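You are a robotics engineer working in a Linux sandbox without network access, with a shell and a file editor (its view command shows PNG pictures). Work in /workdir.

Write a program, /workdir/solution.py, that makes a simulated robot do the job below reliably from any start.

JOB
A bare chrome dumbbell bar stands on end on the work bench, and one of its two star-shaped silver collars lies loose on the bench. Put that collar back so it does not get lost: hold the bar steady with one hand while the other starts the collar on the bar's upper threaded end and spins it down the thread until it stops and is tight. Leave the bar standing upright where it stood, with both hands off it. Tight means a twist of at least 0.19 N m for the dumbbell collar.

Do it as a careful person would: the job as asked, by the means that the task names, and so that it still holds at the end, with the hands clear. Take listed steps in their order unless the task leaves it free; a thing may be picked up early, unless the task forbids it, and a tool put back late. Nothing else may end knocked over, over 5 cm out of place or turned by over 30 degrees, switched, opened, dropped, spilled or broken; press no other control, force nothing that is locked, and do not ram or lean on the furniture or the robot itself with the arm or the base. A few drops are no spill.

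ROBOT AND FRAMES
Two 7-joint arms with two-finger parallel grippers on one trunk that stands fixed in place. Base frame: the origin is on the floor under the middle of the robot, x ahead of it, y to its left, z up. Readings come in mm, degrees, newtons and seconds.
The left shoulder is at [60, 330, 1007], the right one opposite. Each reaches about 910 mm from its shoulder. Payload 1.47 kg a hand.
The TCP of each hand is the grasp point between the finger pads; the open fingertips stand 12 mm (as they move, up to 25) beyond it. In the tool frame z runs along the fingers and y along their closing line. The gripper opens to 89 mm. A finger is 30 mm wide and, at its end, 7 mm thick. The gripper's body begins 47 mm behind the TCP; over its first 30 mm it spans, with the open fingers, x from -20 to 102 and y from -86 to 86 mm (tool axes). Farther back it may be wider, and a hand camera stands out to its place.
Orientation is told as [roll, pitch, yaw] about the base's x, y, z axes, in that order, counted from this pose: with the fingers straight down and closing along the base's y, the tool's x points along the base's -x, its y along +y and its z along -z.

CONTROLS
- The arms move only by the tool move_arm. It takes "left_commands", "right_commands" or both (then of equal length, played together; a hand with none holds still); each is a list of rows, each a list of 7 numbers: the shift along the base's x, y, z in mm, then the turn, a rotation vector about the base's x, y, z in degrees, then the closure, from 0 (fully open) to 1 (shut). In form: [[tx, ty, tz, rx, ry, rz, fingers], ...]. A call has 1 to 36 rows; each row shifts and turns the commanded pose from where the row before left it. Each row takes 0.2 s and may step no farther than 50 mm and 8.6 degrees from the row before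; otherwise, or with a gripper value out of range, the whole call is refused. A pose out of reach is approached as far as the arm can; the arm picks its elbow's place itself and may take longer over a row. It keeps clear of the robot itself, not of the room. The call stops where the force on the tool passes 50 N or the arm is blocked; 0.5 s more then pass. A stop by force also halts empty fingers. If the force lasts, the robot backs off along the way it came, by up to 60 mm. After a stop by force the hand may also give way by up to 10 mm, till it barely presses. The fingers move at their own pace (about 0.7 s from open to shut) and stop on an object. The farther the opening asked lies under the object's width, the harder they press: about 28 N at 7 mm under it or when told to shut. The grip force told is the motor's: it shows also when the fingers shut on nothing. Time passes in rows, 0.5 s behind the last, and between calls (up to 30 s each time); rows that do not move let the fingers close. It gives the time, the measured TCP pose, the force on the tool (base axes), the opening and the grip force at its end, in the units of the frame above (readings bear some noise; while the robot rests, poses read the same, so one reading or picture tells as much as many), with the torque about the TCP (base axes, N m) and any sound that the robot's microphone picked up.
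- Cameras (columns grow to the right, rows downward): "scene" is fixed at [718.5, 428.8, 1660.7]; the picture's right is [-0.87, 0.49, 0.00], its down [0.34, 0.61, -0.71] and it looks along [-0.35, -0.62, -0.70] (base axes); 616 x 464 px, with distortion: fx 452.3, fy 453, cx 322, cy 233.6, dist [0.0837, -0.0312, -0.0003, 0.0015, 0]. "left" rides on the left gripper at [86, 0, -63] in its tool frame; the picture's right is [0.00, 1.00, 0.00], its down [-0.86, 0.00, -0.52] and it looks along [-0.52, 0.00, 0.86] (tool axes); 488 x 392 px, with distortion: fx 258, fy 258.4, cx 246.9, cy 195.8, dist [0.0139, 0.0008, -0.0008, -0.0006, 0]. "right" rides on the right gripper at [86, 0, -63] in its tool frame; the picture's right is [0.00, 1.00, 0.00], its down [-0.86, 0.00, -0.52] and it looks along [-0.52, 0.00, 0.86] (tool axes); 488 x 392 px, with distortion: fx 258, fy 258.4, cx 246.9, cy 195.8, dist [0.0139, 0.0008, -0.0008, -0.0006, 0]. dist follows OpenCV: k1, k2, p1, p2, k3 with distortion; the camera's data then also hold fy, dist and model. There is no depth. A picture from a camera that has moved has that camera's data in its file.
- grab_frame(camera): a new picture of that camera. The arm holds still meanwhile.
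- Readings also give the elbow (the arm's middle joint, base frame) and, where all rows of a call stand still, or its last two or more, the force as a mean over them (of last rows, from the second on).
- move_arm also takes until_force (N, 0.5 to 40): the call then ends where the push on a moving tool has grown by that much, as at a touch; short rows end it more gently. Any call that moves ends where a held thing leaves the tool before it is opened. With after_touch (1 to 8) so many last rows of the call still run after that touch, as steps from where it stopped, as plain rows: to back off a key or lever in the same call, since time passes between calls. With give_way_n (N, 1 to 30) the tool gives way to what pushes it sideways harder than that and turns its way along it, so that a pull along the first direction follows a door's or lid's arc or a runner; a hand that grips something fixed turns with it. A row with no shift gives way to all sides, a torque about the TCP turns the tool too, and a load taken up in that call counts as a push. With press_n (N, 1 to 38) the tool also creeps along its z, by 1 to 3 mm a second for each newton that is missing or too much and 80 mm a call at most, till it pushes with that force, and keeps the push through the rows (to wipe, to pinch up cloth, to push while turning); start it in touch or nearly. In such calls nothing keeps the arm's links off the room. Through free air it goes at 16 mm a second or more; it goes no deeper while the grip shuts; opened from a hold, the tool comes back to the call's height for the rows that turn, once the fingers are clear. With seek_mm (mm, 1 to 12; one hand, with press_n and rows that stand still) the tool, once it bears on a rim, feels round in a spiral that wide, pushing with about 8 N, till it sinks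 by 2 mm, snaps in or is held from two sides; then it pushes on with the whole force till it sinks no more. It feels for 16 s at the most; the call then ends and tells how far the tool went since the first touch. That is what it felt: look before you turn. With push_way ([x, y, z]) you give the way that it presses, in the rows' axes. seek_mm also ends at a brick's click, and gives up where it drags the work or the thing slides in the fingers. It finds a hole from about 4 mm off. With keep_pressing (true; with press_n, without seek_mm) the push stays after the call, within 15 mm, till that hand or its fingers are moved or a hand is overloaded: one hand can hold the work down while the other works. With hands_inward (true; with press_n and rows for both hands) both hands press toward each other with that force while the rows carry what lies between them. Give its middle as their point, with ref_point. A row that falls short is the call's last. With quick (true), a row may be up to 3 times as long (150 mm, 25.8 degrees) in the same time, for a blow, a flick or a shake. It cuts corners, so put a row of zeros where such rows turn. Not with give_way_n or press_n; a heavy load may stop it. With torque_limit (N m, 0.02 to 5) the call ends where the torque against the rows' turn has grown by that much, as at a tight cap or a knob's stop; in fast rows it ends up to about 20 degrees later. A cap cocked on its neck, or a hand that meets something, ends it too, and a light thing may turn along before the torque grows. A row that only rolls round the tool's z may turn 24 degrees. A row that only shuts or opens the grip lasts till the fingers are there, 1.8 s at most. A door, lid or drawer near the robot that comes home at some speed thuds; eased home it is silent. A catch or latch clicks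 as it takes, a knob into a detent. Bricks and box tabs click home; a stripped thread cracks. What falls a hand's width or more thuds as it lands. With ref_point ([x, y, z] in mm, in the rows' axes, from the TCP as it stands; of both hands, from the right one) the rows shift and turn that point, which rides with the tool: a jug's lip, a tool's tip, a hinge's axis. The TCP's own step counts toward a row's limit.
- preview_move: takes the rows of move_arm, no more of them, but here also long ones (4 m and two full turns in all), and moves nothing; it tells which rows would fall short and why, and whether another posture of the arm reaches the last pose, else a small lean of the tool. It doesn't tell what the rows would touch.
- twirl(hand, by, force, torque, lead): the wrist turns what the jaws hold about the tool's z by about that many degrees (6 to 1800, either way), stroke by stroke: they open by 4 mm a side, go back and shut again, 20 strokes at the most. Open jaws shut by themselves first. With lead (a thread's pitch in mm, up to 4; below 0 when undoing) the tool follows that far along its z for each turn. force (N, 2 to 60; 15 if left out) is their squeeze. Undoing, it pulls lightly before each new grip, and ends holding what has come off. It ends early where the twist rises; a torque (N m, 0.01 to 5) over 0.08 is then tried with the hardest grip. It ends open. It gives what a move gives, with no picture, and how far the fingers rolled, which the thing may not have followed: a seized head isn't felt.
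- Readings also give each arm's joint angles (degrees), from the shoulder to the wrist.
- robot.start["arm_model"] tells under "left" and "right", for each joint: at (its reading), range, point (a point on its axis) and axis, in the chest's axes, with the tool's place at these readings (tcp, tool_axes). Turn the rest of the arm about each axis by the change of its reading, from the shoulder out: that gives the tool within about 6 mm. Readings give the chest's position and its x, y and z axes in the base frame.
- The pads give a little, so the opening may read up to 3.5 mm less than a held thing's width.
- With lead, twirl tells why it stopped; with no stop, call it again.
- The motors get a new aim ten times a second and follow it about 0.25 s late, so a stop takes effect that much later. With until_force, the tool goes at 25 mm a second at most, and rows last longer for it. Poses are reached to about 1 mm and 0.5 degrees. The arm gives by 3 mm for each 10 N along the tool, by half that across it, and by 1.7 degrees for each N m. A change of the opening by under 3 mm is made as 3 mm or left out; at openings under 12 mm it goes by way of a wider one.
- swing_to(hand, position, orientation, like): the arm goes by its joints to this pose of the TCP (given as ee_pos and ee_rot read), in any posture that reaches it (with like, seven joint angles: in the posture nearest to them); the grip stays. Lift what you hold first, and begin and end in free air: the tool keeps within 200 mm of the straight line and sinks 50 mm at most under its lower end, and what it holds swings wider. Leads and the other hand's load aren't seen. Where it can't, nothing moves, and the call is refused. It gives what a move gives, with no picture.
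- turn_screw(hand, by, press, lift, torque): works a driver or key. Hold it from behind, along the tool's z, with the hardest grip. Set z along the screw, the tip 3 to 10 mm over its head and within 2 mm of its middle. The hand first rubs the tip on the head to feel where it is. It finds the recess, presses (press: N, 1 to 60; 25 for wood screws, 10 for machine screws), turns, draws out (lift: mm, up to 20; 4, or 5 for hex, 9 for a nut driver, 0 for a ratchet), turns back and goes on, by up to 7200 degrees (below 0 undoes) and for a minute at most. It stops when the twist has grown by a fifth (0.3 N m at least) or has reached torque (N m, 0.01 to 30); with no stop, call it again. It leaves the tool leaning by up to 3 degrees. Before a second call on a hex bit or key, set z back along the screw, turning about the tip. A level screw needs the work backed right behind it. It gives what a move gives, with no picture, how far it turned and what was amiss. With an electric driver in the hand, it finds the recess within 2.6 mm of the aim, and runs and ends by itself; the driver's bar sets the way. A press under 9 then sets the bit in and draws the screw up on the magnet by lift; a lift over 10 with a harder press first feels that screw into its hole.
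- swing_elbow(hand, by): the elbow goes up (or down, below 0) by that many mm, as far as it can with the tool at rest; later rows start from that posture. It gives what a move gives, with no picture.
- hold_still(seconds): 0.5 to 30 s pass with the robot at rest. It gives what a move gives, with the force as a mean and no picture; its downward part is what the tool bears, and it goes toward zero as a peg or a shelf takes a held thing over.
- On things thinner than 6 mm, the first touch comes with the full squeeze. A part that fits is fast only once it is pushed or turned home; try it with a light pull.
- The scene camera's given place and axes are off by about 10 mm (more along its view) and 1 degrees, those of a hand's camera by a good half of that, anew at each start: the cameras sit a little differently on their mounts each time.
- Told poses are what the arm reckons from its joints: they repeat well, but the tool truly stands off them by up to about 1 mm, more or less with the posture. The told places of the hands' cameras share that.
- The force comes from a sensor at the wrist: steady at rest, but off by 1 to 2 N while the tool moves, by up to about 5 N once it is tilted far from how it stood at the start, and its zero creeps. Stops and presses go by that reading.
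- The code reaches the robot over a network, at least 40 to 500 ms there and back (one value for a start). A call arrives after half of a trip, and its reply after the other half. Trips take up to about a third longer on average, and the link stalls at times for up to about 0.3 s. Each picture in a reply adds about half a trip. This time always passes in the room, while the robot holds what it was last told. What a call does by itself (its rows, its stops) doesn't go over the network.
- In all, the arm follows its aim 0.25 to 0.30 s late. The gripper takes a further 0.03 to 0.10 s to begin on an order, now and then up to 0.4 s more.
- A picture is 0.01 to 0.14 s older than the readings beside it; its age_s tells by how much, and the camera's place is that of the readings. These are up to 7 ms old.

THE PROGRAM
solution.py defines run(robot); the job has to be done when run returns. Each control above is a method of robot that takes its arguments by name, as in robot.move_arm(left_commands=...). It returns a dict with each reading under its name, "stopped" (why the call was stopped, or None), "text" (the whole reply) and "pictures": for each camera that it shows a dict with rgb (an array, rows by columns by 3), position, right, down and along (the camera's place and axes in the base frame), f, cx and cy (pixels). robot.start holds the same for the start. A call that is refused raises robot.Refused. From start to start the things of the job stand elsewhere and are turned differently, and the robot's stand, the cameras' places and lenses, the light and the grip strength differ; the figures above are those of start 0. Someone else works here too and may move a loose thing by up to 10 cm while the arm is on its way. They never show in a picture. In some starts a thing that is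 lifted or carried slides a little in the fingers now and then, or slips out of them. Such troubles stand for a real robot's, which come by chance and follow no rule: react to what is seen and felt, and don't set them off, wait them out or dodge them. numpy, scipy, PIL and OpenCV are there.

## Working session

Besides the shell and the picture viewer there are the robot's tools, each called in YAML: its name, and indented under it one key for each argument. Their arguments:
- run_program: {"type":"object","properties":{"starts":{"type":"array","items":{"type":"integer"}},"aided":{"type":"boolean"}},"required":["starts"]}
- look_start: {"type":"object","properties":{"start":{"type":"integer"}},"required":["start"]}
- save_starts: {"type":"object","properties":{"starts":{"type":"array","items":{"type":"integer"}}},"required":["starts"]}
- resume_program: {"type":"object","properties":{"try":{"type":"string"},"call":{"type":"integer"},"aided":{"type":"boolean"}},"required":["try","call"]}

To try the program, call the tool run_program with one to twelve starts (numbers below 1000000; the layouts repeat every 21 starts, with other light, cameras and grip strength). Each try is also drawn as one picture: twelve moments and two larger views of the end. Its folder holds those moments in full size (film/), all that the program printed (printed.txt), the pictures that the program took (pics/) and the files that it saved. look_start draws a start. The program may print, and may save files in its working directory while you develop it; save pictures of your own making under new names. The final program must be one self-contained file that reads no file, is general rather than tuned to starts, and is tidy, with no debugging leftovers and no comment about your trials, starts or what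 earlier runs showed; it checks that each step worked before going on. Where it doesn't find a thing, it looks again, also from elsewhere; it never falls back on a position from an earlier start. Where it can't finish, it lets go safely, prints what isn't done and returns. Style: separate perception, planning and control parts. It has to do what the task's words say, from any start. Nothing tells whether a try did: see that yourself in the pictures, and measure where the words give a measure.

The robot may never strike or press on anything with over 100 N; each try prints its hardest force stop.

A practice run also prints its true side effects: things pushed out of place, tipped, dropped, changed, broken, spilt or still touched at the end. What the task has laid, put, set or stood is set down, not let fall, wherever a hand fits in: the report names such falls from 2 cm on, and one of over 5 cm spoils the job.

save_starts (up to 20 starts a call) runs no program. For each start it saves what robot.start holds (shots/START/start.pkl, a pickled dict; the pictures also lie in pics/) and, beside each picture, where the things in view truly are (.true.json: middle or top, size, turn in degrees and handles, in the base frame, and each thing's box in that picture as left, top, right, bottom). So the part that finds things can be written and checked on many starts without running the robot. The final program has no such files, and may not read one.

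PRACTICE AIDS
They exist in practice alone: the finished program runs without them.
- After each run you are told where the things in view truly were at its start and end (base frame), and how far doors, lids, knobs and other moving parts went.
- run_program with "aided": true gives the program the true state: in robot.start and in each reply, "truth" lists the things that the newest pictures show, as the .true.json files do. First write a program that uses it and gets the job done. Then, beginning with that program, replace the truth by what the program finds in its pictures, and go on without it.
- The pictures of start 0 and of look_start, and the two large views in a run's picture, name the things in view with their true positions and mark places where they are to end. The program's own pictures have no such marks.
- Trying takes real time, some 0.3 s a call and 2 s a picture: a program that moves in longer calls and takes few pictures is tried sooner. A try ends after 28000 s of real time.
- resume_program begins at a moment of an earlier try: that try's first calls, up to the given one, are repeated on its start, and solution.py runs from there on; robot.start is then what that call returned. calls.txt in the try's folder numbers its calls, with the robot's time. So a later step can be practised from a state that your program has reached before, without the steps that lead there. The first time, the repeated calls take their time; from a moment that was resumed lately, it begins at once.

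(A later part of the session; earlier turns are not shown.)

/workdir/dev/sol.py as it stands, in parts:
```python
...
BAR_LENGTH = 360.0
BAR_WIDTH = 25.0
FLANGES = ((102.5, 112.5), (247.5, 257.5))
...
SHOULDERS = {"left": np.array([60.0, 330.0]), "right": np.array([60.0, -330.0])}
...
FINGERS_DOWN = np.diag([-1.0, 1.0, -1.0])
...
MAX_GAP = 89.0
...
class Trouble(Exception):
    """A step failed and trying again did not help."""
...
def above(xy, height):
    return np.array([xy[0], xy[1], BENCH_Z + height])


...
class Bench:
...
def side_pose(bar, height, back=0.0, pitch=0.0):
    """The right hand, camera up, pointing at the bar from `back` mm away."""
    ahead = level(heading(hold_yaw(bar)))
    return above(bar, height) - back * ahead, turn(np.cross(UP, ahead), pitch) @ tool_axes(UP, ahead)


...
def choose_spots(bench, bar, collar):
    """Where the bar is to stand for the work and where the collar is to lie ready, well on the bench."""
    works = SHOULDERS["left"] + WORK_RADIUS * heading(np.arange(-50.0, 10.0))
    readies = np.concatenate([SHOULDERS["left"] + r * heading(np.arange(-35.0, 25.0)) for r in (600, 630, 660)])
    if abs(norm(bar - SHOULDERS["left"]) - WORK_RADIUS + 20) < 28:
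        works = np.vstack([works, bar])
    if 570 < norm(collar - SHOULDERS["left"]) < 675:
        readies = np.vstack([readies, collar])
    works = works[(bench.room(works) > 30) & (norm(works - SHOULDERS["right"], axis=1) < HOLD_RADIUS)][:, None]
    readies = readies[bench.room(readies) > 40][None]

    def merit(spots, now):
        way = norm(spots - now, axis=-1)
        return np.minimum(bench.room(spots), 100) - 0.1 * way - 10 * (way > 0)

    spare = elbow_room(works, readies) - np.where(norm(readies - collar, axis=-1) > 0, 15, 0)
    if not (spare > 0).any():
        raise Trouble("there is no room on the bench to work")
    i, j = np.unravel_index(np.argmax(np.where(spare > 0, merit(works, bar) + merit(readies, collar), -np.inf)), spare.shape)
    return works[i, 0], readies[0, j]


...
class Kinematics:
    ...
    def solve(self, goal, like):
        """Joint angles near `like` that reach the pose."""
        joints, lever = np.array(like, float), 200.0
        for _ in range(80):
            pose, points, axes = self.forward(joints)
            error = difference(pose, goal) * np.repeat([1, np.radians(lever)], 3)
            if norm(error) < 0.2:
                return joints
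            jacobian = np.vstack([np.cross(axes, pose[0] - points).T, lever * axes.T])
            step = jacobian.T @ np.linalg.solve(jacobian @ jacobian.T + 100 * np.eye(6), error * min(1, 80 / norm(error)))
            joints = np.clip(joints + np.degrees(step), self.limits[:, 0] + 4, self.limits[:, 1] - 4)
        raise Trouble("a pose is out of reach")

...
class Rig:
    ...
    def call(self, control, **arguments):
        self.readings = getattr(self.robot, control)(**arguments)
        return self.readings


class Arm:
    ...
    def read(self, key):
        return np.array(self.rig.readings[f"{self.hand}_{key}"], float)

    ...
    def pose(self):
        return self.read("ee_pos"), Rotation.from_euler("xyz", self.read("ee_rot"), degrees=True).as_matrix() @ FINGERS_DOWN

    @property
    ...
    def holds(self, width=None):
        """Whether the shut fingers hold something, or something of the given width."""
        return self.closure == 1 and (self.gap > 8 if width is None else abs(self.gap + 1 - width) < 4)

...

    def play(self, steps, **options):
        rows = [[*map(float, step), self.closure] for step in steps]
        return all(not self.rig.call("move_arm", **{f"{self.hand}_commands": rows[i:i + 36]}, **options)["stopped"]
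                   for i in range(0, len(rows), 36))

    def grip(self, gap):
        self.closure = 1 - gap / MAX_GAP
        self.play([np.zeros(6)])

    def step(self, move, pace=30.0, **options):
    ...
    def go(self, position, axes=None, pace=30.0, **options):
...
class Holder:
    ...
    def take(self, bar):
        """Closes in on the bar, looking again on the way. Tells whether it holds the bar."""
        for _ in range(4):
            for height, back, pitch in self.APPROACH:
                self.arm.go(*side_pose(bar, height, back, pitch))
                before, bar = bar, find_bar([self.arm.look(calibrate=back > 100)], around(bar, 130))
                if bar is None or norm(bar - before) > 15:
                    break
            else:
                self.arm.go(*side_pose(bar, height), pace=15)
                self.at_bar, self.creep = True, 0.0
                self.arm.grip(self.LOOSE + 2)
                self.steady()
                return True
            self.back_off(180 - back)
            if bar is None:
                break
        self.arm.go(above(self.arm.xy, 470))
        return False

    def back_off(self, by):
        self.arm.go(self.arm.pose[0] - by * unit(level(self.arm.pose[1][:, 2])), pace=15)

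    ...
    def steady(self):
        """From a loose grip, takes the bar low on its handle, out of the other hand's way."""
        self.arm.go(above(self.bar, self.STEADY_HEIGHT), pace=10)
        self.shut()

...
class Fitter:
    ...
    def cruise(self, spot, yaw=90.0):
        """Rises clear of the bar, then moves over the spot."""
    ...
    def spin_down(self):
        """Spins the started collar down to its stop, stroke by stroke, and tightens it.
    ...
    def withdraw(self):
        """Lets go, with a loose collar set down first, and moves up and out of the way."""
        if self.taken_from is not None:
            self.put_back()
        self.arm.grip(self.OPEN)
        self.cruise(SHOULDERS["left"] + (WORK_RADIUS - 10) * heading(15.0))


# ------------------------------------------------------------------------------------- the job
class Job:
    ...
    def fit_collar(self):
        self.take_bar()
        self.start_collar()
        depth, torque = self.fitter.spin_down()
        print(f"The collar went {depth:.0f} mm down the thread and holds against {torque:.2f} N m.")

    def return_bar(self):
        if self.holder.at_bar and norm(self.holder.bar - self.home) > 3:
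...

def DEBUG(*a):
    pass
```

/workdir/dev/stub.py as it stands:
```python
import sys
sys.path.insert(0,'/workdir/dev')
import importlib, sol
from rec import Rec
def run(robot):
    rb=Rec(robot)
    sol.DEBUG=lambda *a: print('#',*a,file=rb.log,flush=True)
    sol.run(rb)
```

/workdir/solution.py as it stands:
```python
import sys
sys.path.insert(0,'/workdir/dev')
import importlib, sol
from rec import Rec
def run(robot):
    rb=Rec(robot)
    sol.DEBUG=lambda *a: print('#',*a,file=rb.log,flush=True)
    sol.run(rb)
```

```bash
cd /workdir/dev; cp sol.py sol030.py; python - <<'E'
s=open('sol.py').read()
def rep(a,b):
    global s
    assert s.count(a)==1,(s.count(a),a)
    s=s.replace(a,b)

rep('''    def play(self, steps, **options):
        rows = [[*map(float, step), self.closure] for step in steps]
        return all(not self.rig.call("move_arm", **{f"{self.hand}_commands": rows[i:i + 36]}, **options)["stopped"]
                   for i in range(0, len(rows), 36))
''','''    def play(self, steps, **options):
        rows = [[*map(float, step), self.closure] for step in steps]
        for i in range(0, len(rows), 36):
            if self.rig.call("move_arm", **{f"{self.hand}_commands": rows[i:i + 36]}, **options)["stopped"]:
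                if norm(self.read("ft_force")) > 25:
                    raise Trouble(f"the {self.hand} hand ran into something")
                return False
        return True
''') if False else None

rep('''            else:
                self.arm.go(*side_pose(bar, height), pace=15)
                self.at_bar, self.creep = True, 0.0
                self.arm.grip(self.LOOSE + 2)
                self.steady()
                return True
            self.back_off(180 - back)
''','''            else:
                if self.grasp(bar):
                    return True
                back = 0
            self.back_off(180 - back)
''')
rep('''    def back_off(self, by):
''','''    def grasp(self, bar):
        """Reaches round the bar and shuts the fingers on it. Opens again if it is not there."""
        self.arm.go(*side_pose(bar, self.APPROACH[-1][0]), pace=15)
        self.arm.grip(self.LOOSE + 2)
        self.arm.go(above(bar, self.STEADY_HEIGHT), pace=10)
        self.arm.grip(0)
        self.at_bar, self.creep = self.arm.holds(BAR_WIDTH), 0.0
        if not self.at_bar:
            self.arm.grip(MAX_GAP)
        return self.at_bar

    def back_off(self, by):
''')
open('sol.py','w').write(s)
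E
grep -h -A3 "right hand): the force\|left hand): the force" ../runs/030_start13/log.txt | head -5 | cut -c1-200; grep -h -B1 "STOPPED" ../runs/0{29,30}*/log.txt | grep -o "F=\[[^]]*\]" | python -c "
import sys,numpy as np
v=np.array([np.linalg.norm(eval(l[2:])) for l in sys.stdin]); print(np.sort(v)[-20:])"
```

```text
    STOPPED stopped in row 19 (left hand): the force on the tool changed by as much as was asked; the 
     truth [('bar', [625.0, -249.0, 940.0], -86.0, 1), ('collar', [719.0, 285.0, 769.0], -10.0, 0)]
77 move_ 1  t=154.1 l p=[718.5, 284.0, 781.4] F=[-0.23, 0.36, -0.16] T=[-0.06, -0.03, -0.01] gap=73.2 g=0.0 q=[-6, 51, 16, 74, -14, 57, 39]
     truth [('bar', [625.0, -249.0, 940.0], -86.0, 0), ('collar', [719.0, 285.0, 769.0], -10.0, 0)]
--
[1.97989899 2.01990099 2.14242853 2.22036033 2.27596134 2.34520788
 2.41246762 2.54558441 2.66082694 2.80535203 3.18433667 3.41174442
 4.17252921 4.60543158 6.03572697 6.67982036 7.08801806 7.41147759
 7.67723909 7.86066155]
```

```bash
cd /workdir/dev; python - <<'E'
s=open('sol.py').read()
def rep(a,b):
    global s
    assert s.count(a)==1,(s.count(a),a)
    s=s.replace(a,b)

rep('''    def play(self, steps, **options):
        rows = [[*map(float, step), self.closure] for step in steps]
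        return all(not self.rig.call("move_arm", **{f"{self.hand}_commands": rows[i:i + 36]}, **options)["stopped"]
                   for i in range(0, len(rows), 36))
''','''    def play(self, steps, **options):
        """Runs the steps. A stop that neither the options nor a held thing explain is a collision."""
        rows = [[*map(float, step), self.closure] for step in steps]
        for i in range(0, len(rows), 36):
            if self.rig.call("move_arm", **{f"{self.hand}_commands": rows[i:i + 36]}, **options)["stopped"]:
                if not options and self.closure < 1:
                    raise Trouble(f"the {self.hand} hand ran into something")
                return False
        return True
''')
rep('''        self.arm.grip(self.OPEN)
        self.cruise(SHOULDERS''','''        self.arm.grip(self.OPEN)
        if FLANGES[1][1] < self.arm.height < BAR_LENGTH + 30:
            self.arm.go(above(self.arm.xy, BAR_LENGTH + 30))
        self.cruise(SHOULDERS''')
rep('''        depth, torque = self.fitter.spin_down()
''','''        depth, torque = self.fitter.spin_down()
        if depth < (BAR_LENGTH - FLANGES[1][1]) / 2:
            raise Trouble(f"the collar jammed only {depth:.0f} mm down the thread")
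''')
rep('''    i, j = np.unravel_index(np.argmax(np.where(spare > 0, merit(works, bar) + merit(readies, collar), -np.inf)), spare.shape)
''','''    merits = np.where(spare > 0, merit(works, bar) + merit(readies, collar), -np.inf)
    i, j = np.unravel_index(np.argmax(merits), merits.shape)
''')
rep('''            step = jacobian.T @ np.linalg.solve(jacobian @ jacobian.T + 100 * np.eye(6), error * min(1, 80 / norm(error)))
''','''            damped = jacobian @ jacobian.T + 100 * np.eye(6)
            step = jacobian.T @ np.linalg.solve(damped, error * min(1, 80 / norm(error)))
''')
rep('''        return self.read("ee_pos"), Rotation.from_euler("xyz", self.read("ee_rot"), degrees=True).as_matrix() @ FINGERS_DOWN
''','''        turned = Rotation.from_euler("xyz", self.read("ee_rot"), degrees=True).as_matrix()
        return self.read("ee_pos"), turned @ FINGERS_DOWN
''')
open('sol.py','w').write(s)
E
cat > mk.py <<'E'
import re
s=open('/workdir/dev/sol.py').read()
s=s[:s.index('\n\ndef DEBUG')]
s=''.join(l for l in s.splitlines(True) if not l.strip().startswith('DEBUG('))
assert 'DEBUG' not in s
open('/workdir/solution.py','w').write(s)
print(len(s.splitlines()),'lines; longest',max(map(len,s.splitlines())))
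E
python mk.py; cd ..; python -c "import solution"; python -m pyflakes solution.py 2>&1 | head; tail -22 solution.py
```

```text
1114 lines; longest 119
python3.13: No module named pyflakes
        """Lets go of the bar and checks that it stands where it stood."""
        self.holder.release()
        bar = find_bar([self.holder.arm.look()], around(self.home, 130))
        if bar is None or norm(bar - self.home) > 20:
            raise Trouble("the bar is not seen standing where it stood")
        print(f"The bar stands {norm(bar - self.home):.0f} mm from where it stood.")


def attempt(step, aim, robot):
    try:
        step()
    except (Trouble, robot.Refused) as trouble:
        print(f"Not done: {aim} ({trouble}).")


def run(robot):
    job = Job(robot)
    attempt(job.fit_collar, "screwing the collar on tight", robot)
    if job.home is not None:
        attempt(job.fitter.withdraw, "clearing the left hand", robot)
        attempt(job.return_bar, "bringing the bar back", robot)
        attempt(job.leave_bar, "leaving the bar upright in its place", robot)
```

run_program:
  starts: [100,101,102,103,104,105,106,107,108,109,110,111]

```text
start 100: the program ran to its end; ended at 571 s after 311 calls; force stops 0; side effects: none; picture: runs/031_start100/film.png
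truly, at the start (base frame, mm): lower dumbbell middle [710.0, -98.0, 940.0], turned 130.0 degrees
truly, at the end (base frame, mm): lower dumbbell middle [710.0, -93.0, 940.0], turned 133.0 degrees; dumbbell collar middle [710.0, -93.0, 1050.0], turned -37.0 degrees; dumbbell collar middle [710.0, -93.0, 830.0], turned 133.0 degrees; duster middle [944.0, -235.0, 761.0], its own corners [[833.0, -355.0, 761.0], [1049.0, -349.0, 763.0], [1046.0, -131.0, 764.0], [831.0, -135.0, 762.0]], 100% lying open; rechargeable cell middle [929.0, -461.0, 767.0], turned -55.0 degrees
truly, parts that move: backup disc case lid turns from 0 (shut) to 170 (open) degrees: -0 at the start, -0 to -0 on the way, -0 at the end; mix disc case lid turns from 0 (shut) to 170 (open) degrees: -0 at the start, -0 to -0 on the way, -0 at the end; kitchen scale tare button slides from 0 (shut) to 2 (open) mm: -0 at the start, -0 to -0 on the way, -0 at the end
The collar went 78 mm down the thread and holds against 0.33 N m.
The bar stands 3 mm from where it stood.

start 101: the program ran to its end; ended at 576 s after 279 calls; force stops 0; side effects: none; picture: runs/031_start101/film.png
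truly, at the start (base frame, mm): lower dumbbell middle [591.0, -111.0, 940.0], turned -33.0 degrees
truly, at the end (base frame, mm): lower dumbbell middle [591.0, -110.0, 940.0], turned -32.0 degrees; dumbbell collar middle [591.0, -110.0, 1050.0], turned -22.0 degrees; dumbbell collar middle [591.0, -110.0, 830.0], turned -32.0 degrees; duster middle [844.0, -335.0, 761.0], its own corners [[733.0, -455.0, 761.0], [949.0, -449.0, 763.0], [946.0, -231.0, 764.0], [731.0, -235.0, 762.0]], 100% lying open
truly, parts that move: backup disc case lid turns from 0 (shut) to 170 (open) degrees: -0 at the start, -0 to -0 on the way, -0 at the end; mix disc case lid turns from 0 (shut) to 170 (open) degrees: -0 at the start, -0 to -0 on the way, -0 at the end; kitchen scale tare button slides from 0 (shut) to 2 (open) mm: -0 at the start, -0 to -0 on the way, -0 at the end
The collar went 78 mm down the thread and holds against 0.37 N m.
The bar stands 1 mm from where it stood.

start 102: the program ran to its end; ended at 628 s after 293 calls; force stops 0; side effects: none; picture: runs/031_start102/film.png
truly, at the start (base frame, mm): lower dumbbell middle [784.0, -79.0, 940.0], turned 9.0 degrees
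truly, at the end (base frame, mm): lower dumbbell middle [780.0, -78.0, 940.0], turned 6.0 degrees; dumbbell collar middle [780.0, -78.0, 1050.0], turned -44.0 degrees; dumbbell collar middle [780.0, -78.0, 830.0], turned 6.0 degrees; duster middle [894.0, -285.0, 761.0], its own corners [[783.0, -405.0, 761.0], [999.0, -399.0, 763.0], [996.0, -181.0, 764.0], [781.0, -185.0, 762.0]], 100% lying open; rubber stamp middle [1000.0, 0.0, 799.0], turned -90.0 degrees; backup disc case lid middle [830.0, 160.0, 770.0], turned to -0.0 degrees (shut 0.0, open 170.0); backup disc case middle [836.0, 160.0, 764.0], turned -90.0 degrees
truly, parts that move: backup disc case lid turns from 0 (shut) to 170 (open) degrees: -0 at the start, -0 to -0 on the way, -0 at the end; desk fan vanes turns from 0 (shut) to 180 (open) degrees: -0 at the start, -0 to -0 on the way, -0 at the end; desk fan speed dial turns from 0 (shut) to 120 (open) degrees: 0 at the start, 0 to 0 on the way, 0 at the end; mix disc case lid turns from 0 (shut) to 170 (open) degrees: -0 at the start, -0 to -0 on the way, -0 at the end; kitchen scale tare button slides from 0 (shut) to 2 (open) mm: -0 at the start, -0 to -0 on the way, -0 at the end
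The collar went 78 mm down the thread and holds against 0.38 N m.
The bar stands 3 mm from where it stood.

start 103: the program ran to its end; ended at 537 s after 305 calls; force stops 0; side effects: none; picture: runs/031_start103/film.png
truly, at the start (base frame, mm): lower dumbbell middle [554.0, 69.0, 940.0], turned 155.0 degrees
truly, at the end (base frame, mm): lower dumbbell middle [552.0, 65.0, 940.0], turned 156.0 degrees; dumbbell collar middle [552.0, 65.0, 1050.0], turned -11.0 degrees; dumbbell collar middle [552.0, 65.0, 830.0], turned 156.0 degrees
truly, parts that move: backup disc case lid turns from 0 (shut) to 170 (open) degrees: -0 at the start, -0 to -0 on the way, -0 at the end; mix disc case lid turns from 0 (shut) to 170 (open) degrees: -0 at the start, -0 to -0 on the way, -0 at the end; kitchen scale tare button slides from 0 (shut) to 2 (open) mm: -0 at the start, -0 to -0 on the way, -0 at the end
The collar went 78 mm down the thread and holds against 0.34 N m.
The bar stands 5 mm from where it stood.

start 104: the program ran to its end; ended at 557 s after 280 calls; force stops 0; side effects: none; picture: runs/031_start104/film.png
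truly, at the start (base frame, mm): lower dumbbell middle [570.0, -36.0, 940.0], turned 116.0 degrees
truly, at the end (base frame, mm): lower dumbbell middle [570.0, -36.0, 940.0], turned 115.0 degrees; dumbbell collar middle [570.0, -36.0, 1050.0], turned -17.0 degrees; dumbbell collar middle [570.0, -36.0, 830.0], turned 115.0 degrees; duster middle [894.0, -285.0, 761.0], its own corners [[783.0, -405.0, 761.0], [999.0, -399.0, 763.0], [996.0, -181.0, 764.0], [781.0, -185.0, 762.0]], 100% lying open
truly, parts that move: backup disc case lid turns from 0 (shut) to 170 (open) degrees: -0 at the start, -0 to -0 on the way, -0 at the end; mix disc case lid turns from 0 (shut) to 170 (open) degrees: -0 at the start, -0 to -0 on the way, -0 at the end; kitchen scale tare button slides from 0 (shut) to 2 (open) mm: -0 at the start, -0 to -0 on the way, -0 at the end
The collar went 78 mm down the thread and holds against 0.28 N m.
The bar stands 1 mm from where it stood.

start 105: the program ran to its end; ended at 754 s after 429 calls; force stops 0; side effects: none; picture: runs/031_start105/film.png
truly, at the start (base frame, mm): lower dumbbell middle [540.0, -277.0, 940.0], turned -178.0 degrees
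truly, at the end (base frame, mm): lower dumbbell middle [543.0, -266.0, 940.0], turned 175.0 degrees; dumbbell collar middle [543.0, -266.0, 1050.0], turned -33.0 degrees; dumbbell collar middle [543.0, -266.0, 830.0], turned 175.0 degrees
truly, parts that move: backup disc case lid turns from 0 (shut) to 170 (open) degrees: -0 at the start, -0 to -0 on the way, -0 at the end; mix disc case lid turns from 0 (shut) to 170 (open) degrees: -0 at the start, -0 to -0 on the way, -0 at the end; kitchen scale tare button slides from 0 (shut) to 2 (open) mm: -0 at the start, -0 to -0 on the way, -0 at the end
The collar went 78 mm down the thread and holds against 0.45 N m.
The bar stands 10 mm from where it stood.

start 106: the program ran to its end; ended at 585 s after 324 calls; force stops 0; side effects: none; picture: runs/031_start106/film.png
truly, at the start (base frame, mm): lower dumbbell middle [883.0, -73.0, 940.0], turned 0.0 degrees
truly, at the end (base frame, mm): lower dumbbell middle [879.0, -71.0, 940.0], turned -11.0 degrees; dumbbell collar middle [879.0, -71.0, 1050.0], turned -67.0 degrees; dumbbell collar middle [879.0, -70.0, 830.0], turned -11.0 degrees; duster middle [894.0, -235.0, 761.0], its own corners [[783.0, -355.0, 761.0], [999.0, -349.0, 763.0], [996.0, -131.0, 764.0], [781.0, -135.0, 762.0]], 100% lying open; rubber stamp middle [1000.0, 50.0, 799.0], turned -90.0 degrees; desk fan vanes middle [1143.0, -120.0, 1025.0], turned to -0.0 degrees (shut 0.0, open 180.0); desk fan speed dial middle [1115.0, -120.0, 807.0], turned to 0.0 degrees (shut 0.0, open 120.0); backup disc case lid middle [830.0, 210.0, 770.0], turned to -0.0 degrees (shut 0.0, open 170.0); backup disc middle [828.0, 210.0, 765.0], turned -90.0 degrees; backup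 disc case middle [836.0, 210.0, 764.0], turned -90.0 degrees; desk fan middle [1185.0, -120.0, 959.0], turned -90.0 degrees
truly, parts that move: desk fan vanes turns from 0 (shut) to 180 (open) degrees: -0 at the start, -0 to -0 on the way, -0 at the end; desk fan speed dial turns from 0 (shut) to 120 (open) degrees: 0 at the start, 0 to 0 on the way, 0 at the end; backup disc case lid turns from 0 (shut) to 170 (open) degrees: -0 at the start, -0 to -0 on the way, -0 at the end; spray bottle trigger turns from 0 (shut) to 20 (open) degrees: -0 at the start, -0 to -0 on the way, -0 at the end; mix disc case lid turns from 0 (shut) to 170 (open) degrees: -0 at the start, -0 to -0 on the way, -0 at the end; kitchen scale tare button slides from 0 (shut) to 2 (open) mm: -0 at the start, -0 to -0 on the way, -0 at the end
The collar went 78 mm down the thread and holds against 0.29 N m.
The bar stands 4 mm from where it stood.

start 107: the program ran to its end; ended at 591 s after 285 calls; force stops 0; side effects: none; picture: runs/031_start107/film.png
truly, at the start (base frame, mm): lower dumbbell middle [716.0, -126.0, 940.0], turned 161.0 degrees
truly, at the end (base frame, mm): lower dumbbell middle [715.0, -125.0, 940.0], turned 163.0 degrees; dumbbell collar middle [715.0, -125.0, 1050.0], turned -33.0 degrees; dumbbell collar middle [715.0, -125.0, 830.0], turned 163.0 degrees; duster middle [944.0, -335.0, 761.0], its own corners [[833.0, -455.0, 761.0], [1049.0, -449.0, 763.0], [1046.0, -231.0, 764.0], [831.0, -235.0, 762.0]], 100% lying open
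truly, parts that move: backup disc case lid turns from 0 (shut) to 170 (open) degrees: -0 at the start, -0 to -0 on the way, -0 at the end; mix disc case lid turns from 0 (shut) to 170 (open) degrees: -0 at the start, -0 to -0 on the way, -0 at the end; kitchen scale tare button slides from 0 (shut) to 2 (open) mm: -0 at the start, -0 to -0 on the way, -0 at the end
The collar went 78 mm down the thread and holds against 0.32 N m.
The bar stands 3 mm from where it stood.

start 108: the program ran to its end; ended at 503 s after 282 calls; force stops 0; side effects: none; picture: runs/031_start108/film.png
truly, at the start (base frame, mm): lower dumbbell middle [555.0, -6.0, 940.0], turned 88.0 degrees
truly, at the end (base frame, mm): lower dumbbell middle [555.0, -9.0, 940.0], turned 88.0 degrees; dumbbell collar middle [555.0, -9.0, 1050.0], turned -13.0 degrees; dumbbell collar middle [555.0, -9.0, 830.0], turned 88.0 degrees; duster middle [894.0, -285.0, 761.0], its own corners [[783.0, -405.0, 761.0], [999.0, -399.0, 763.0], [996.0, -181.0, 764.0], [781.0, -185.0, 762.0]], 100% lying open
truly, parts that move: backup disc case lid turns from 0 (shut) to 170 (open) degrees: -0 at the start, -0 to -0 on the way, -0 at the end; mix disc case lid turns from 0 (shut) to 170 (open) degrees: -0 at the start, -0 to -0 on the way, -0 at the end; kitchen scale tare button slides from 0 (shut) to 2 (open) mm: -0 at the start, -0 to -0 on the way, -0 at the end
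The collar went 78 mm down the thread and holds against 0.37 N m.
The bar stands 2 mm from where it stood.

start 109: the program ran to its end; ended at 564 s after 287 calls; force stops 0; side effects: none; picture: runs/031_start109/film.png
truly, at the start (base frame, mm): lower dumbbell middle [714.0, -224.0, 940.0], turned 57.0 degrees
truly, at the end (base frame, mm): lower dumbbell middle [712.0, -223.0, 940.0], turned 53.0 degrees; dumbbell collar middle [712.0, -223.0, 1050.0], turned -47.0 degrees; dumbbell collar middle [712.0, -223.0, 830.0], turned 53.0 degrees; duster middle [894.0, -285.0, 761.0], its own corners [[783.0, -405.0, 761.0], [999.0, -399.0, 763.0], [996.0, -181.0, 764.0], [781.0, -185.0, 762.0]], 100% lying open; rechargeable cell middle [879.0, -511.0, 767.0], turned -55.0 degrees; mug middle [850.0, -640.0, 807.0], turned -90.0 degrees; rechargeable cell middle [950.0, -483.0, 767.0], turned 12.0 degrees; coiled white lead connector middle [945.0, -565.0, 764.0], turned 180.0 degrees
truly, parts that move: desk fan vanes turns from 0 (shut) to 180 (open) degrees: -0 at the start, -0 to -0 on the way, -0 at the end; desk fan speed dial turns from 0 (shut) to 120 (open) degrees: 0 at the start, 0 to 0 on the way, 0 at the end; backup disc case lid turns from 0 (shut) to 170 (open) degrees: -0 at the start, -0 to -0 on the way, -0 at the end; mix disc case lid turns from 0 (shut) to 170 (open) degrees: -0 at the start, -0 to -0 on the way, -0 at the end; kitchen scale tare button slides from 0 (shut) to 2 (open) mm: -0 at the start, -0 to -0 on the way, -0 at the end
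The collar went 78 mm down the thread and holds against 0.30 N m.
The bar stands 2 mm from where it stood.

start 110: the program ran to its end; ended at 574 s after 252 calls; force stops 0; side effects: none; picture: runs/031_start110/film.png
truly, at the start (base frame, mm): lower dumbbell middle [610.0, -227.0, 940.0], turned -135.0 degrees
truly, at the end (base frame, mm): lower dumbbell middle [610.0, -226.0, 940.0], turned -130.0 degrees; dumbbell collar middle [610.0, -226.0, 1051.0], turned 42.0 degrees; dumbbell collar middle [610.0, -226.0, 830.0], turned -130.0 degrees
truly, parts that move: backup disc case lid turns from 0 (shut) to 170 (open) degrees: -0 at the start, -0 to -0 on the way, -0 at the end; mix disc case lid turns from 0 (shut) to 170 (open) degrees: -0 at the start, -0 to -0 on the way, -0 at the end; kitchen scale tare button slides from 0 (shut) to 2 (open) mm: -0 at the start, -0 to -0 on the way, -0 at the end
Not done: screwing the collar on tight (the fingers missed the collar on the thread).
The bar stands 2 mm from where it stood.

start 111: the program ran to its end; ended at 569 s after 299 calls; force stops 0; side effects: none; picture: runs/031_start111/film.png
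truly, at the start (base frame, mm): lower dumbbell middle [551.0, -168.0, 940.0], turned -119.0 degrees
truly, at the end (base frame, mm): lower dumbbell middle [553.0, -161.0, 940.0], turned -125.0 degrees; dumbbell collar middle [553.0, -161.0, 1050.0], turned -7.0 degrees; dumbbell collar middle [553.0, -161.0, 830.0], turned -125.0 degrees; duster middle [894.0, -285.0, 761.0], its own corners [[783.0, -405.0, 761.0], [999.0, -399.0, 763.0], [996.0, -181.0, 764.0], [781.0, -185.0, 762.0]], 100% lying open
truly, parts that move: backup disc case lid turns from 0 (shut) to 170 (open) degrees: -0 at the start, -0 to -0 on the way, -0 at the end; mix disc case lid turns from 0 (shut) to 170 (open) degrees: -0 at the start, -0 to -0 on the way, -0 at the end; kitchen scale tare button slides from 0 (shut) to 2 (open) mm: -0 at the start, -0 to -0 on the way, -0 at the end
The collar went 78 mm down the thread and holds against 0.28 N m.
The bar stands 6 mm from where it stood.
```

```bash
cd /workdir/dev; cp ../solution.py sol_v1.py; cp stub.py ../solution.py; tail -50 ../runs/031_start110/calls.txt | head -30; ls ../runs/031_start110 ../runs/031_start110/film; grep -n -A14 "# stroke" ../runs/030_start14/log.txt | tail -60 | cut -c1-170
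```

```text
203 480.9 s move_arm
204 481.9 s move_arm
205 483.6 s move_arm
206 488.4 s move_arm
207 489.7 s move_arm
208 492.1 s move_arm
209 493.1 s move_arm
210 495.1 s move_arm
211 498.5 s move_arm
212 499.8 s move_arm
213 501.6 s move_arm
214 502.7 s move_arm
215 503.7 s move_arm
216 505.6 s move_arm
217 507.4 s move_arm
218 508.8 s move_arm
219 509.8 s move_arm
220 511.2 s move_arm
221 514.0 s move_arm
222 515.3 s move_arm
223 517.7 s move_arm
224 519.0 s hold_still
225 521.9 s move_arm
226 523.2 s move_arm
227 524.5 s hold_still
228 525.9 s move_arm
229 527.2 s hold_still
230 528.4 s move_arm
231 529.8 s hold_still
232 532.8 s move_arm
../runs/031_start110:
calls.txt
film
film.png
pics
printed.txt
solution.py

../runs/031_start110/film:
00_0s.png
01_32s.png
02_62s.png
03_86s.png
04_113s.png
05_148s.png
06_189s.png
07_241s.png
08_307s.png
09_382s.png
10_482s.png
11_574s.png
330-     truth [('bar', [602.0, 153.0, 940.0], -28.0, 0), ('collar', [603.0, 153.0, 1065.0], 108.0, 0)]
331-200 move_ 33 {'torque_limit': 0.17} t=399.5 l p=[602.7, 153.8, 1075.8] F=[-1.9, -2.9, 0.1] T=[-0.1, 0.1, 0.02] gap=60.1 g=28.1 q=[4, 21, 19, 74, -6, 87, -126]
332-     truth [('bar', [603.0, 153.0, 940.0], -28.0, 0), ('collar', [603.0, 154.0, 1060.0], -152.0, 0)]
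333:# stroke 3739 260 True 315.79999999999995
334-201 move_ 1  t=400.5 l p=[603.2, 155.1, 1076.7] F=[-0.09, -0.76, -0.4] T=[0.05, 0.08, 0.0] gap=71.9 g=0.0 q=[4, 21, 19, 73, -7, 87, -126]
335-     truth [('bar', [602.0, 153.0, 940.0], -28.0, 0), ('collar', [602.0, 153.0, 1060.0], -152.0, 0)]
336-202 move_ 12  t=403.5 l p=[603.3, 154.9, 1075.8] F=[0.7, -0.6, -0.1] T=[0.09, 0.11, 0.0] gap=71.9 g=0.0 q=[27, 20, -12, 74, 4, 86, 128]
337-203 move_ 2  t=404.5 l p=[603.5, 154.1, 1080.9] F=[0.5, -0.1, 0.3] T=[0.01, 0.09, 0.0] gap=71.9 g=0.1 q=[26, 20, -11, 73, 4, 87, 128]
338-204 move_ 1  t=405.3 l p=[603.0, 154.7, 1079.7] F=[0.1, -0.1, -0.1] T=[0.01, 0.02, 0.0] gap=71.9 g=0.1 q=[26, 21, -11, 72, 4, 88, 127]
339-205 move_ 1  t=406.9 l p=[602.7, 154.7, 1078.9] F=[-1.16, -0.99, 0.4] T=[-0.13, 0.18, 0.0] gap=59.5 g=27.3 q=[26, 21, -11, 72, 4, 88, 127]
340-     truth [('bar', [602.0, 153.0, 940.0], -28.0, 0), ('collar', [603.0, 153.0, 1060.0], -152.0, 0)]
341-206 move_ 33 {'torque_limit': 0.17} t=414.1 l p=[602.7, 154.4, 1074.2] F=[-1.4, -2.4, 0.0] T=[-0.05, 0.18, 0.03] gap=59.5 g=27.3 q=[2, 20, 21, 74, -7, 86, -126]
342-     truth [('bar', [603.0, 154.0, 940.0], -28.0, 0), ('collar', [603.0, 154.0, 1056.0], -52.0, 0)]
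343:# stroke 3999 260 True 314.20000000000005
344-207 move_ 1  t=415.1 l p=[603.3, 155.5, 1075.7] F=[-0.12, -0.63, -0.6] T=[0.03, 0.04, 0.01] gap=71.9 g=0.0 q=[2, 20, 20, 74, -7, 86, -126]
345-     truth [('bar', [602.0, 153.0, 940.0], -28.0, 0), ('collar', [602.0, 153.0, 1056.0], -52.0, 0)]
346-208 move_ 12  t=418.1 l p=[603.2, 155.5, 1075.9] F=[0.2, -0.3, 0.1] T=[0.05, 0.04, 0.01] gap=71.9 g=0.0 q=[25, 20, -10, 73, 4, 87, 128]
347-209 move_ 1  t=418.9 l p=[603.3, 153.6, 1078.0] F=[0.4, 0.0, 0.0] T=[0.0, 0.08, 0.0] gap=71.9 g=0.1 q=[25, 20, -10, 73, 4, 87, 128]
348-210 move_ 1  t=419.8 l p=[602.9, 155.1, 1077.3] F=[0.4, -0.4, -0.2] T=[0.05, 0.06, -0.01] gap=71.9 g=0.0 q=[26, 20, -10, 73, 3, 87, 128]
349-211 move_ 1  t=421.3 l p=[602.5, 155.0, 1077.4] F=[-0.82, -0.84, 0.19] T=[0.01, 0.06, -0.01] gap=60.1 g=27.4 q=[26, 20, -10, 73, 3, 87, 128]
350-     truth [('bar', [602.0, 153.0, 940.0], -28.0, 0), ('collar', [603.0, 153.0, 1056.0], -52.0, 0)]
351-212 move_ 20 {'torque_limit': 0.17} t=425.9 l p=[602.4, 154.3, 1074.7] F=[-0.5, -2.6, -0.2] T=[-0.17, 0.15, 0.02] gap=60.1 g=27.7 q=[11, 19, 8, 74, -2, 86, -23]
352-     truth [('bar', [602.0, 154.0, 940.0], -28.0, 0), ('collar', [602.0, 154.0, 1053.0], 153.0, 0)]
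353:# stroke 4154 155 True 314.70000000000005
354-213 move_ 1  t=426.9 l p=[602.6, 154.8, 1075.8] F=[0.34, -0.91, -0.44] T=[0.07, 0.07, 0.0] gap=71.9 g=0.0 q=[12, 19, 8, 74, -3, 86, -23]
355-     truth [('bar', [602.0, 153.0, 940.0], -28.0, 0), ('collar', [602.0, 153.0, 1053.0], 153.0, 0)]
356-214 move_ 8  t=429.3 l p=[602.8, 154.4, 1075.7] F=[0.5, 0.0, 0.3] T=[0.0, 0.1, 0.01] gap=71.9 g=0.0 q=[25, 20, -9, 74, 3, 86, 128]
357-215 move_ 1  t=430.1 l p=[603.5, 155.5, 1077.2] F=[0.6, -0.5, -0.1] T=[0.06, 0.09, 0.0] gap=71.9 g=0.0 q=[25, 20, -9, 73, 3, 87, 128]
358-216 move_ 1  t=430.9 l p=[602.7, 154.5, 1075.5] F=[0.2, -0.5, -0.3] T=[0.07, 0.04, 0.01] gap=71.9 g=0.0 q=[25, 20, -9, 74, 3, 87, 128]
359-217 move_ 1  t=431.7 l p=[603.5, 153.8, 1077.2] F=[0.3, -0.2, 0.0] T=[0.03, 0.07, 0.0] gap=71.9 g=0.0 q=[25, 20, -9, 73, 3, 87, 128]
360-218 move_ 1  t=433.4 l p=[603.4, 154.1, 1077.7] F=[-1.24, -1.17, 0.21] T=[0.01, 0.08, 0.01] gap=59.5 g=27.0 q=[25, 20, -9, 73, 3, 87, 128]
361-     truth [('bar', [603.0, 153.0, 940.0], -28.0, 0), ('collar', [603.0, 154.0, 1053.0], 153.0, 0)]
362-219 move_ 13 {'torque_limit': 0.17} t=436.7 l p=[603.4, 154.1, 1075.9] F=[-2.3, -1.7, 0.2] T=[-0.01, 0.08, 0.03] gap=59.5 g=27.4 q=[16, 20, 3, 74, -1, 86, 30]
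363-     truth [('bar', [603.0, 153.0, 940.0], -28.0, 0), ('collar', [603.0, 154.0, 1051.0], 53.0, 0)]
364:# stroke 4254 100 True 315.9000000000001
365-220 move_ 1  t=437.7 l p=[603.5, 154.4, 1076.0] F=[-0.27, -0.56, 0.04] T=[0.04, 0.05, 0.0] gap=71.9 g=0.1 q=[16, 20, 3, 74, -1, 87, 30]
366-     truth [('bar', [602.0, 153.0, 940.0], -28.0, 0), ('collar', [602.0, 153.0, 1051.0], 53.0, 0)]
367-221 move_ 5  t=439.3 l p=[603.8, 154.9, 1075.9] F=[0.2, -0.8, 0.1] T=[0.12, 0.04, 0.0] gap=71.9 g=0.0 q=[25, 20, -9, 74, 3, 86, 129]
368-222 move_ 1  t=440.1 l p=[602.8, 153.9, 1077.1] F=[0.7, -0.6, -0.3] T=[0.09, 0.11, -0.01] gap=71.9 g=0.1 q=[25, 20, -9, 73, 3, 87, 128]
369-223 move_ 1  t=440.9 l p=[603.3, 154.9, 1077.4] F=[0.4, -0.2, -0.4] T=[0.02, 0.08, -0.01] gap=71.9 g=0.0 q=[25, 20, -9, 73, 3, 87, 128]
370-224 move_ 1  t=442.4 l p=[603.1, 154.4, 1076.4] F=[-1.49, -0.95, 0.47] T=[-0.14, 0.25, -0.01] gap=60.1 g=28.1 q=[24, 20, -9, 73, 3, 87, 128]
371-     truth [('bar', [603.0, 153.0, 940.0], -28.0, 0), ('collar', [603.0, 153.0, 1051.0], 53.0, 0)]
372-225 move_ 13 {'torque_limit': 0.17} t=444.6 l p=[602.9, 154.6, 1075.3] F=[-0.3, -0.4, -0.2] T=[-0.03, 0.1, -0.21] gap=60.1 g=27.6 q=[20, 20, -3, 74, 1, 87, 78]
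373-    STOPPED stopped in row 8 (left hand): the torque grew by the amount asked; the commanded pose is n
374-     truth [('bar', [602.0, 153.0, 940.0], -27.0, 0), ('collar', [602.0, 153.0, 1050.0], 2.0, 0)]
375:# stroke 4306 100 False 315.29999999999995
376-226 move_ 1  t=445.9 l p=[602.9, 154.7, 1075.4] F=[0.18, -0.45, -0.16] T=[0.03, 0.04, 0.0] gap=71.9 g=0.0 q=[20, 20, -3, 74, 1, 87, 78]
377-227 move_ 3  t=447.2 l p=[602.9, 155.1, 1075.5] F=[0.2, -0.1, -0.3] T=[0.02, 0.05, 0.0] gap=71.9 g=0.1 q=[25, 20, -9, 74, 3, 87, 129]
378-228 move_ 1  t=448.0 l p=[603.7, 154.3, 1074.4] F=[0.8, -0.4, -0.2] T=[0.06, 0.14, 0.0] gap=71.9 g=0.0 q=[24, 20, -9, 74, 3, 87, 128]
379-229 move_ 1  t=448.8 l p=[602.6, 154.8, 1075.7] F=[0.6, -0.4, -0.3] T=[0.06, 0.1, -0.01] gap=71.9 g=0.1 q=[24, 20, -9, 74, 3, 87, 128]
380-230 move_ 1  t=449.7 l p=[603.3, 154.0, 1074.5] F=[0.0, -0.6, -0.1] T=[0.09, 0.01, 0.01] gap=71.9 g=0.1 q=[25, 20, -9, 74, 3, 87, 128]
381-231 hold_ 0 {'seconds': 0.5} t=450.8 l p=[603.2, 154.1, 1074.7] F=[-0.05, -0.46, 0.02] T=[0.07, 0.02, 0.01] gap=71.9 g=0.0 q=[25, 20, -9, 74, 3, 87, 128]
382-231 hold_ 0 {'seconds': 0.5} t=450.8 r p=[601.9, 154.2, 915.1] F=[-1.52, 0.45, -0.46] T=[0.11, -0.07, -0.17] gap=23.2 g=27.5 q=[40, 43, -14, 98, 128, 71, -143]
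383-232 hold_ 0 {'seconds': 0.5} t=451.8 l p=[603.3, 154.1, 1074.7] F=[-0.05, -0.45, 0.03] T=[0.06, 0.03, 0.01] gap=71.9 g=0.0 q=[25, 20, -9, 74, 3, 87, 128]
384-232 hold_ 0 {'seconds': 0.5} t=451.8 r p=[601.9, 154.2, 915.1] F=[-1.53, 0.42, -0.49] T=[0.08, -0.06, -0.13] gap=23.2 g=27.9 q=[40, 43, -14, 98, 128, 71, -143]
385-233 hold_ 0 {'seconds': 0.5} t=452.9 l p=[603.3, 154.1, 1074.7] F=[-0.04, -0.46, 0.03] T=[0.05, 0.03, 0.01] gap=71.9 g=0.1 q=[25, 20, -9, 74, 3, 87, 128]
386-233 hold_ 0 {'seconds': 0.5} t=452.9 r p=[601.9, 154.2, 915.1] F=[-1.52, 0.45, -0.5] T=[0.12, -0.07, -0.15] gap=23.2 g=27.5 q=[40, 43, -14, 98, 128, 71, -143]
387-234 hold_ 0 {'seconds': 0.5} t=454.0 l p=[603.3, 154.1, 1074.7] F=[-0.03, -0.43, 0.05] T=[0.05, 0.0, 0.0] gap=71.9 g=0.1 q=[25, 20, -9, 74, 3, 87, 128]
388-234 hold_ 0 {'seconds': 0.5} t=454.0 r p=[601.9, 154.2, 915.1] F=[-1.52, 0.48, -0.54] T=[0.08, -0.06, -0.15] gap=23.2 g=27.6 q=[40, 43, -14, 98, 128, 71, -143]
389-235 move_ 1  t=455.8 l p=[602.9, 153.7, 1075.6] F=[-0.5, -0.6, 0.19] T=[0.09, 0.11, 0.04] gap=59.5 g=27.3 q=[25, 20, -9, 74, 3, 86, 129]
```

run_program:
  starts: [110]
  aided: true

```text
start 110: the program ran to its end; ended at 618 s after 291 calls; force stops 0; side effects: none; picture: runs/032_start110/film.png
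truly, at the start (base frame, mm): lower dumbbell middle [610.0, -227.0, 940.0], turned -135.0 degrees
truly, at the end (base frame, mm): lower dumbbell middle [609.0, -227.0, 940.0], turned -132.0 degrees; dumbbell collar middle [609.0, -227.0, 1050.0], turned -25.0 degrees; dumbbell collar middle [609.0, -227.0, 830.0], turned -132.0 degrees
truly, parts that move: backup disc case lid turns from 0 (shut) to 170 (open) degrees: -0 at the start, -0 to -0 on the way, -0 at the end; mix disc case lid turns from 0 (shut) to 170 (open) degrees: -0 at the start, -0 to -0 on the way, -0 at the end; kitchen scale tare button slides from 0 (shut) to 2 (open) mm: -0 at the start, -0 to -0 on the way, -0 at the end
The collar went 78 mm down the thread and holds against 0.46 N m.
The bar stands 4 mm from where it stood.
```

```bash
cd /workdir/dev; cat > ../solution.py <<'E'
import sys
sys.path.insert(0,'/workdir/dev')
import numpy as np
def show(tag,r):
    print(tag,r['t'],r['left_ee_pos'],r['left_ee_rot'],'F',r['left_ft_force'],r['left_ft_torque'],'gap',r['left_finger_gap'],r['left_grasp_force'],r['right_ee_pos'],[(t['name'],t['centre'],t['yaw'],t['tilt']) for t in r.get('truth',[]) if 'dumb' in t['name']],r.get('stopped'))
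def run(robot):
    show('start',robot.start)
    show('hold',robot.hold_still(seconds=0.5))
    show('shut',robot.move_arm(left_commands=[[0,0,0,0,0,0,1]]))
    robot.grab_frame(camera='left'); robot.grab_frame(camera='right')
    show('open',robot.move_arm(left_commands=[[0,0,0,0,0,0,0.19]]))
    show('down',robot.move_arm(left_commands=[[0,0,-0.5,0,0,0,0.19]]*20,until_force=2))
    show('hold',robot.hold_still(seconds=0.5))
    show('shut',robot.move_arm(left_commands=[[0,0,0,0,0,0,1]]))
E
grep -E "^# (touch|stroke|pull)" ../runs/032_start110/log.txt; grep -h "^# touch" ../runs/0{29,30}*/log.txt
```

```text
# touch [ 620.   216.8 1141.4]
# pull 10.08
# stroke 356 260 True 375.0999999999999
# stroke 617 260 True 370.70000000000005
# stroke 877 260 True 365.70000000000005
# stroke 1137 260 True 361.5
# stroke 1397 260 True 356.4000000000001
# stroke 1658 260 True 351.0
# stroke 1918 260 True 347.20000000000005
# stroke 2178 260 True 342.0
# stroke 2438 260 True 337.9000000000001
# stroke 2698 260 True 332.0
# stroke 2958 260 True 328.79999999999995
# stroke 3219 260 True 323.0999999999999
# stroke 3479 260 True 318.5999999999999
# stroke 3739 260 True 316.20000000000005
# stroke 3999 260 True 315.70000000000005
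# stroke 4154 155 True 315.20000000000005
# stroke 4254 100 True 315.70000000000005
# stroke 4308 100 False 315.9000000000001
# touch [ 599.1  147.  1142. ]
# touch [ 593.6  131.  1141.5]
# touch [ 515.8  -14.2 1140.4]
# touch [ 624.6  207.  1141.2]
# touch [ 593.6  132.2 1145.4]
# touch [ 598.5  143.4 1140.7]
# touch [ 536.2   15.7 1140.3]
# touch [ 601.7  148.5 1140.9]
# touch [ 596.   133.3 1142. ]
# touch [ 514.6  -11.8 1142.5]
# touch [ 594.6  135.9 1141.2]
# touch [ 602.6  154.3 1141.3]
# touch [ 508.6  -21.9 1142.3]
# touch [ 622.7  237.2 1140.6]
# touch [ 558.6   49.  1141. ]
# touch [ 607.7  175.  1140.6]
# touch [ 601.9  153.5 1141.3]
# touch [ 536.9   17.6 1141.1]
```

resume_program:
  try: "031_start110"
  call: 215
  aided: true

```text
start 110: the program ran to its end; ended at 516 s after 8 calls; force stops 0; side effects: dumbbell low was pushed out of place; dumbbell low is still touched; dumbbell low collar a is still touched; picture: runs/033_start110/film.png
truly, at the start (base frame, mm): lower dumbbell middle [610.0, -227.0, 940.0], turned -135.0 degrees
truly, at the end (base frame, mm): lower dumbbell middle [615.0, 196.0, 940.0], turned -119.0 degrees; dumbbell collar middle [615.0, 196.0, 1051.0], turned 52.0 degrees; dumbbell collar middle [615.0, 196.0, 830.0], turned -119.0 degrees; backup disc case lid middle [880.0, 160.0, 770.0], turned to -0.0 degrees (shut 0.0, open 170.0); backup disc case middle [886.0, 160.0, 764.0], turned -90.0 degrees; mix disc case lid middle [882.0, 340.0, 770.0], turned to -0.0 degrees (shut 0.0, open 170.0); mix disc middle [880.0, 340.0, 765.0], turned -90.0 degrees; mix disc case middle [888.0, 340.0, 764.0], turned -90.0 degrees
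truly, parts that move: backup disc case lid turns from 0 (shut) to 170 (open) degrees: -0 at the start, -0 to -0 on the way, -0 at the end; mix disc case lid turns from 0 (shut) to 170 (open) degrees: -0 at the start, -0 to -0 on the way, -0 at the end
start 503.7 [615.5, 197.2, 1076.9] [-0.1, 0.4, -63.4] F [0.2, -0.1, 0.1] [0.0, 0.04, 0.03] gap 72.0 0.1 [616.0, 201.6, 915.0] [('lower dumbbell', [615.0, 196.0, 940.0], -120.0, 0), ('dumbbell collar', [615.0, 196.0, 1051.0], 53.0, 0), ('dumbbell collar', [615.0, 196.0, 830.0], -120.0, 0)] None
hold 505.0 [615.4, 197.0, 1076.6] [-0.1, 0.4, -63.5] F [0.2, -0.2, 0.0] [0.02, 0.04, 0.03] gap 72.0 0.1 [616.0, 201.6, 915.0] [('lower dumbbell', [615.0, 196.0, 940.0], -120.0, 0), ('dumbbell collar', [615.0, 196.0, 1051.0], 53.0, 0), ('dumbbell collar', [615.0, 196.0, 830.0], -120.0, 0)] None
shut 506.6 [615.5, 196.7, 1084.9] [0.0, -0.2, -63.5] F [-2.2, 0.1, 10.8] [0.1, 0.26, 0.06] gap 24.4 27.5 [616.3, 201.7, 915.1] [('lower dumbbell', [615.0, 196.0, 940.0], -120.0, 0), ('dumbbell collar', [615.0, 196.0, 1051.0], 52.0, 0), ('dumbbell collar', [615.0, 196.0, 830.0], -120.0, 0)] None
open 509.4 [615.5, 196.7, 1084.7] [0.0, 0.0, -63.5] F [0.2, 0.0, 0.2] [-0.02, 0.03, 0.03] gap 72.0 0.1 [616.1, 201.8, 915.1] [('lower dumbbell', [615.0, 196.0, 940.0], -119.0, 0), ('dumbbell collar', [615.0, 196.0, 1051.0], 52.0, 0), ('dumbbell collar', [615.0, 196.0, 830.0], -119.0, 0)] None
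down 512.9 [615.8, 196.9, 1073.0] [-0.2, 0.1, -63.4] F [0.3, 0.0, 0.8] [-0.01, 0.04, 0.05] gap 72.0 0.1 [616.2, 201.8, 915.0] [('lower dumbbell', [615.0, 196.0, 940.0], -119.0, 0), ('dumbbell collar', [615.0, 196.0, 1051.0], 52.0, 0), ('dumbbell collar', [615.0, 196.0, 830.0], -119.0, 0)] stopped in row 14 (left hand): the force on the tool changed by as much as was asked; the commanded pose now lies on the row's line, as far along as the tool got
hold 514.2 [615.8, 196.8, 1073.0] [-0.1, 0.1, -63.4] F [0.4, 0.0, 0.4] [-0.01, 0.06, 0.03] gap 72.0 0.2 [616.2, 201.8, 915.0] [('lower dumbbell', [615.0, 196.0, 940.0], -119.0, 0), ('dumbbell collar', [615.0, 196.0, 1051.0], 52.0, 0), ('dumbbell collar', [615.0, 196.0, 830.0], -119.0, 0)] None
shut 516.0 [615.4, 196.6, 1073.2] [-0.2, 0.1, -63.5] F [-0.5, 0.0, 0.2] [-0.08, 0.02, 0.02] gap 59.6 28.1 [616.3, 201.8, 915.1] [('lower dumbbell', [615.0, 196.0, 940.0], -119.0, 0), ('dumbbell collar', [615.0, 196.0, 1051.0], 52.0, 0), ('dumbbell collar', [615.0, 196.0, 830.0], -119.0, 0)] None
```

```bash
cd /workdir/dev; cat > ../solution.py <<'E'
import sys
sys.path.insert(0,'/workdir/dev')
import numpy as np
def show(tag,r):
    print(tag,r['left_ee_pos'],r['left_ee_rot'][2],'Fz',r['left_ft_force'][2],'T',r['left_ft_torque'][2],r['right_ft_torque'][2],'gap',r['left_finger_gap'],[(t['centre'][2],t['yaw']) for t in r.get('truth',[]) if 'collar' in t['name'] and t['centre'][2]>900],(r.get('stopped') or '')[:20])
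def run(robot):
    O=0.19
    mv=lambda rows,**k: robot.move_arm(left_commands=rows,**k)
    def touch(): show('touch',mv([[0,0,-0.5,0,0,0,O]]*24,until_force=2))
    def shut(): show('shut',mv([[0,0,0,0,0,0,1]]))
    def opn(): mv([[0,0,0,0,0,0,O]])
    mv([[0,0,0,0,0,-20,O]]*8)
    touch(); shut()
    show('back',mv([[0,0,8*6.5/360,0,0,8,1]]*20)); opn()
    touch(); shut()
    for i in range(14):
        show('cw',mv([[0,0,0,0,0,-5,1]]*2))
    opn(); mv([[0,0,0.4,0,0,20,O]]*7)
    for k in range(4):
        show('touch+1',mv([[0,0,-0.5,0,0,0,O]]*24+[[0,0,1.0,0,0,0,O]],until_force=2,after_touch=1))
        shut(); opn(); mv([[0,0,3,0,0,0,O]])
    for k in range(4):
        touch(); show('up1',mv([[0,0,1,0,0,0,O]]))
        shut(); opn(); mv([[0,0,3,0,0,0,O]])
E
```

```text
(no output)
```

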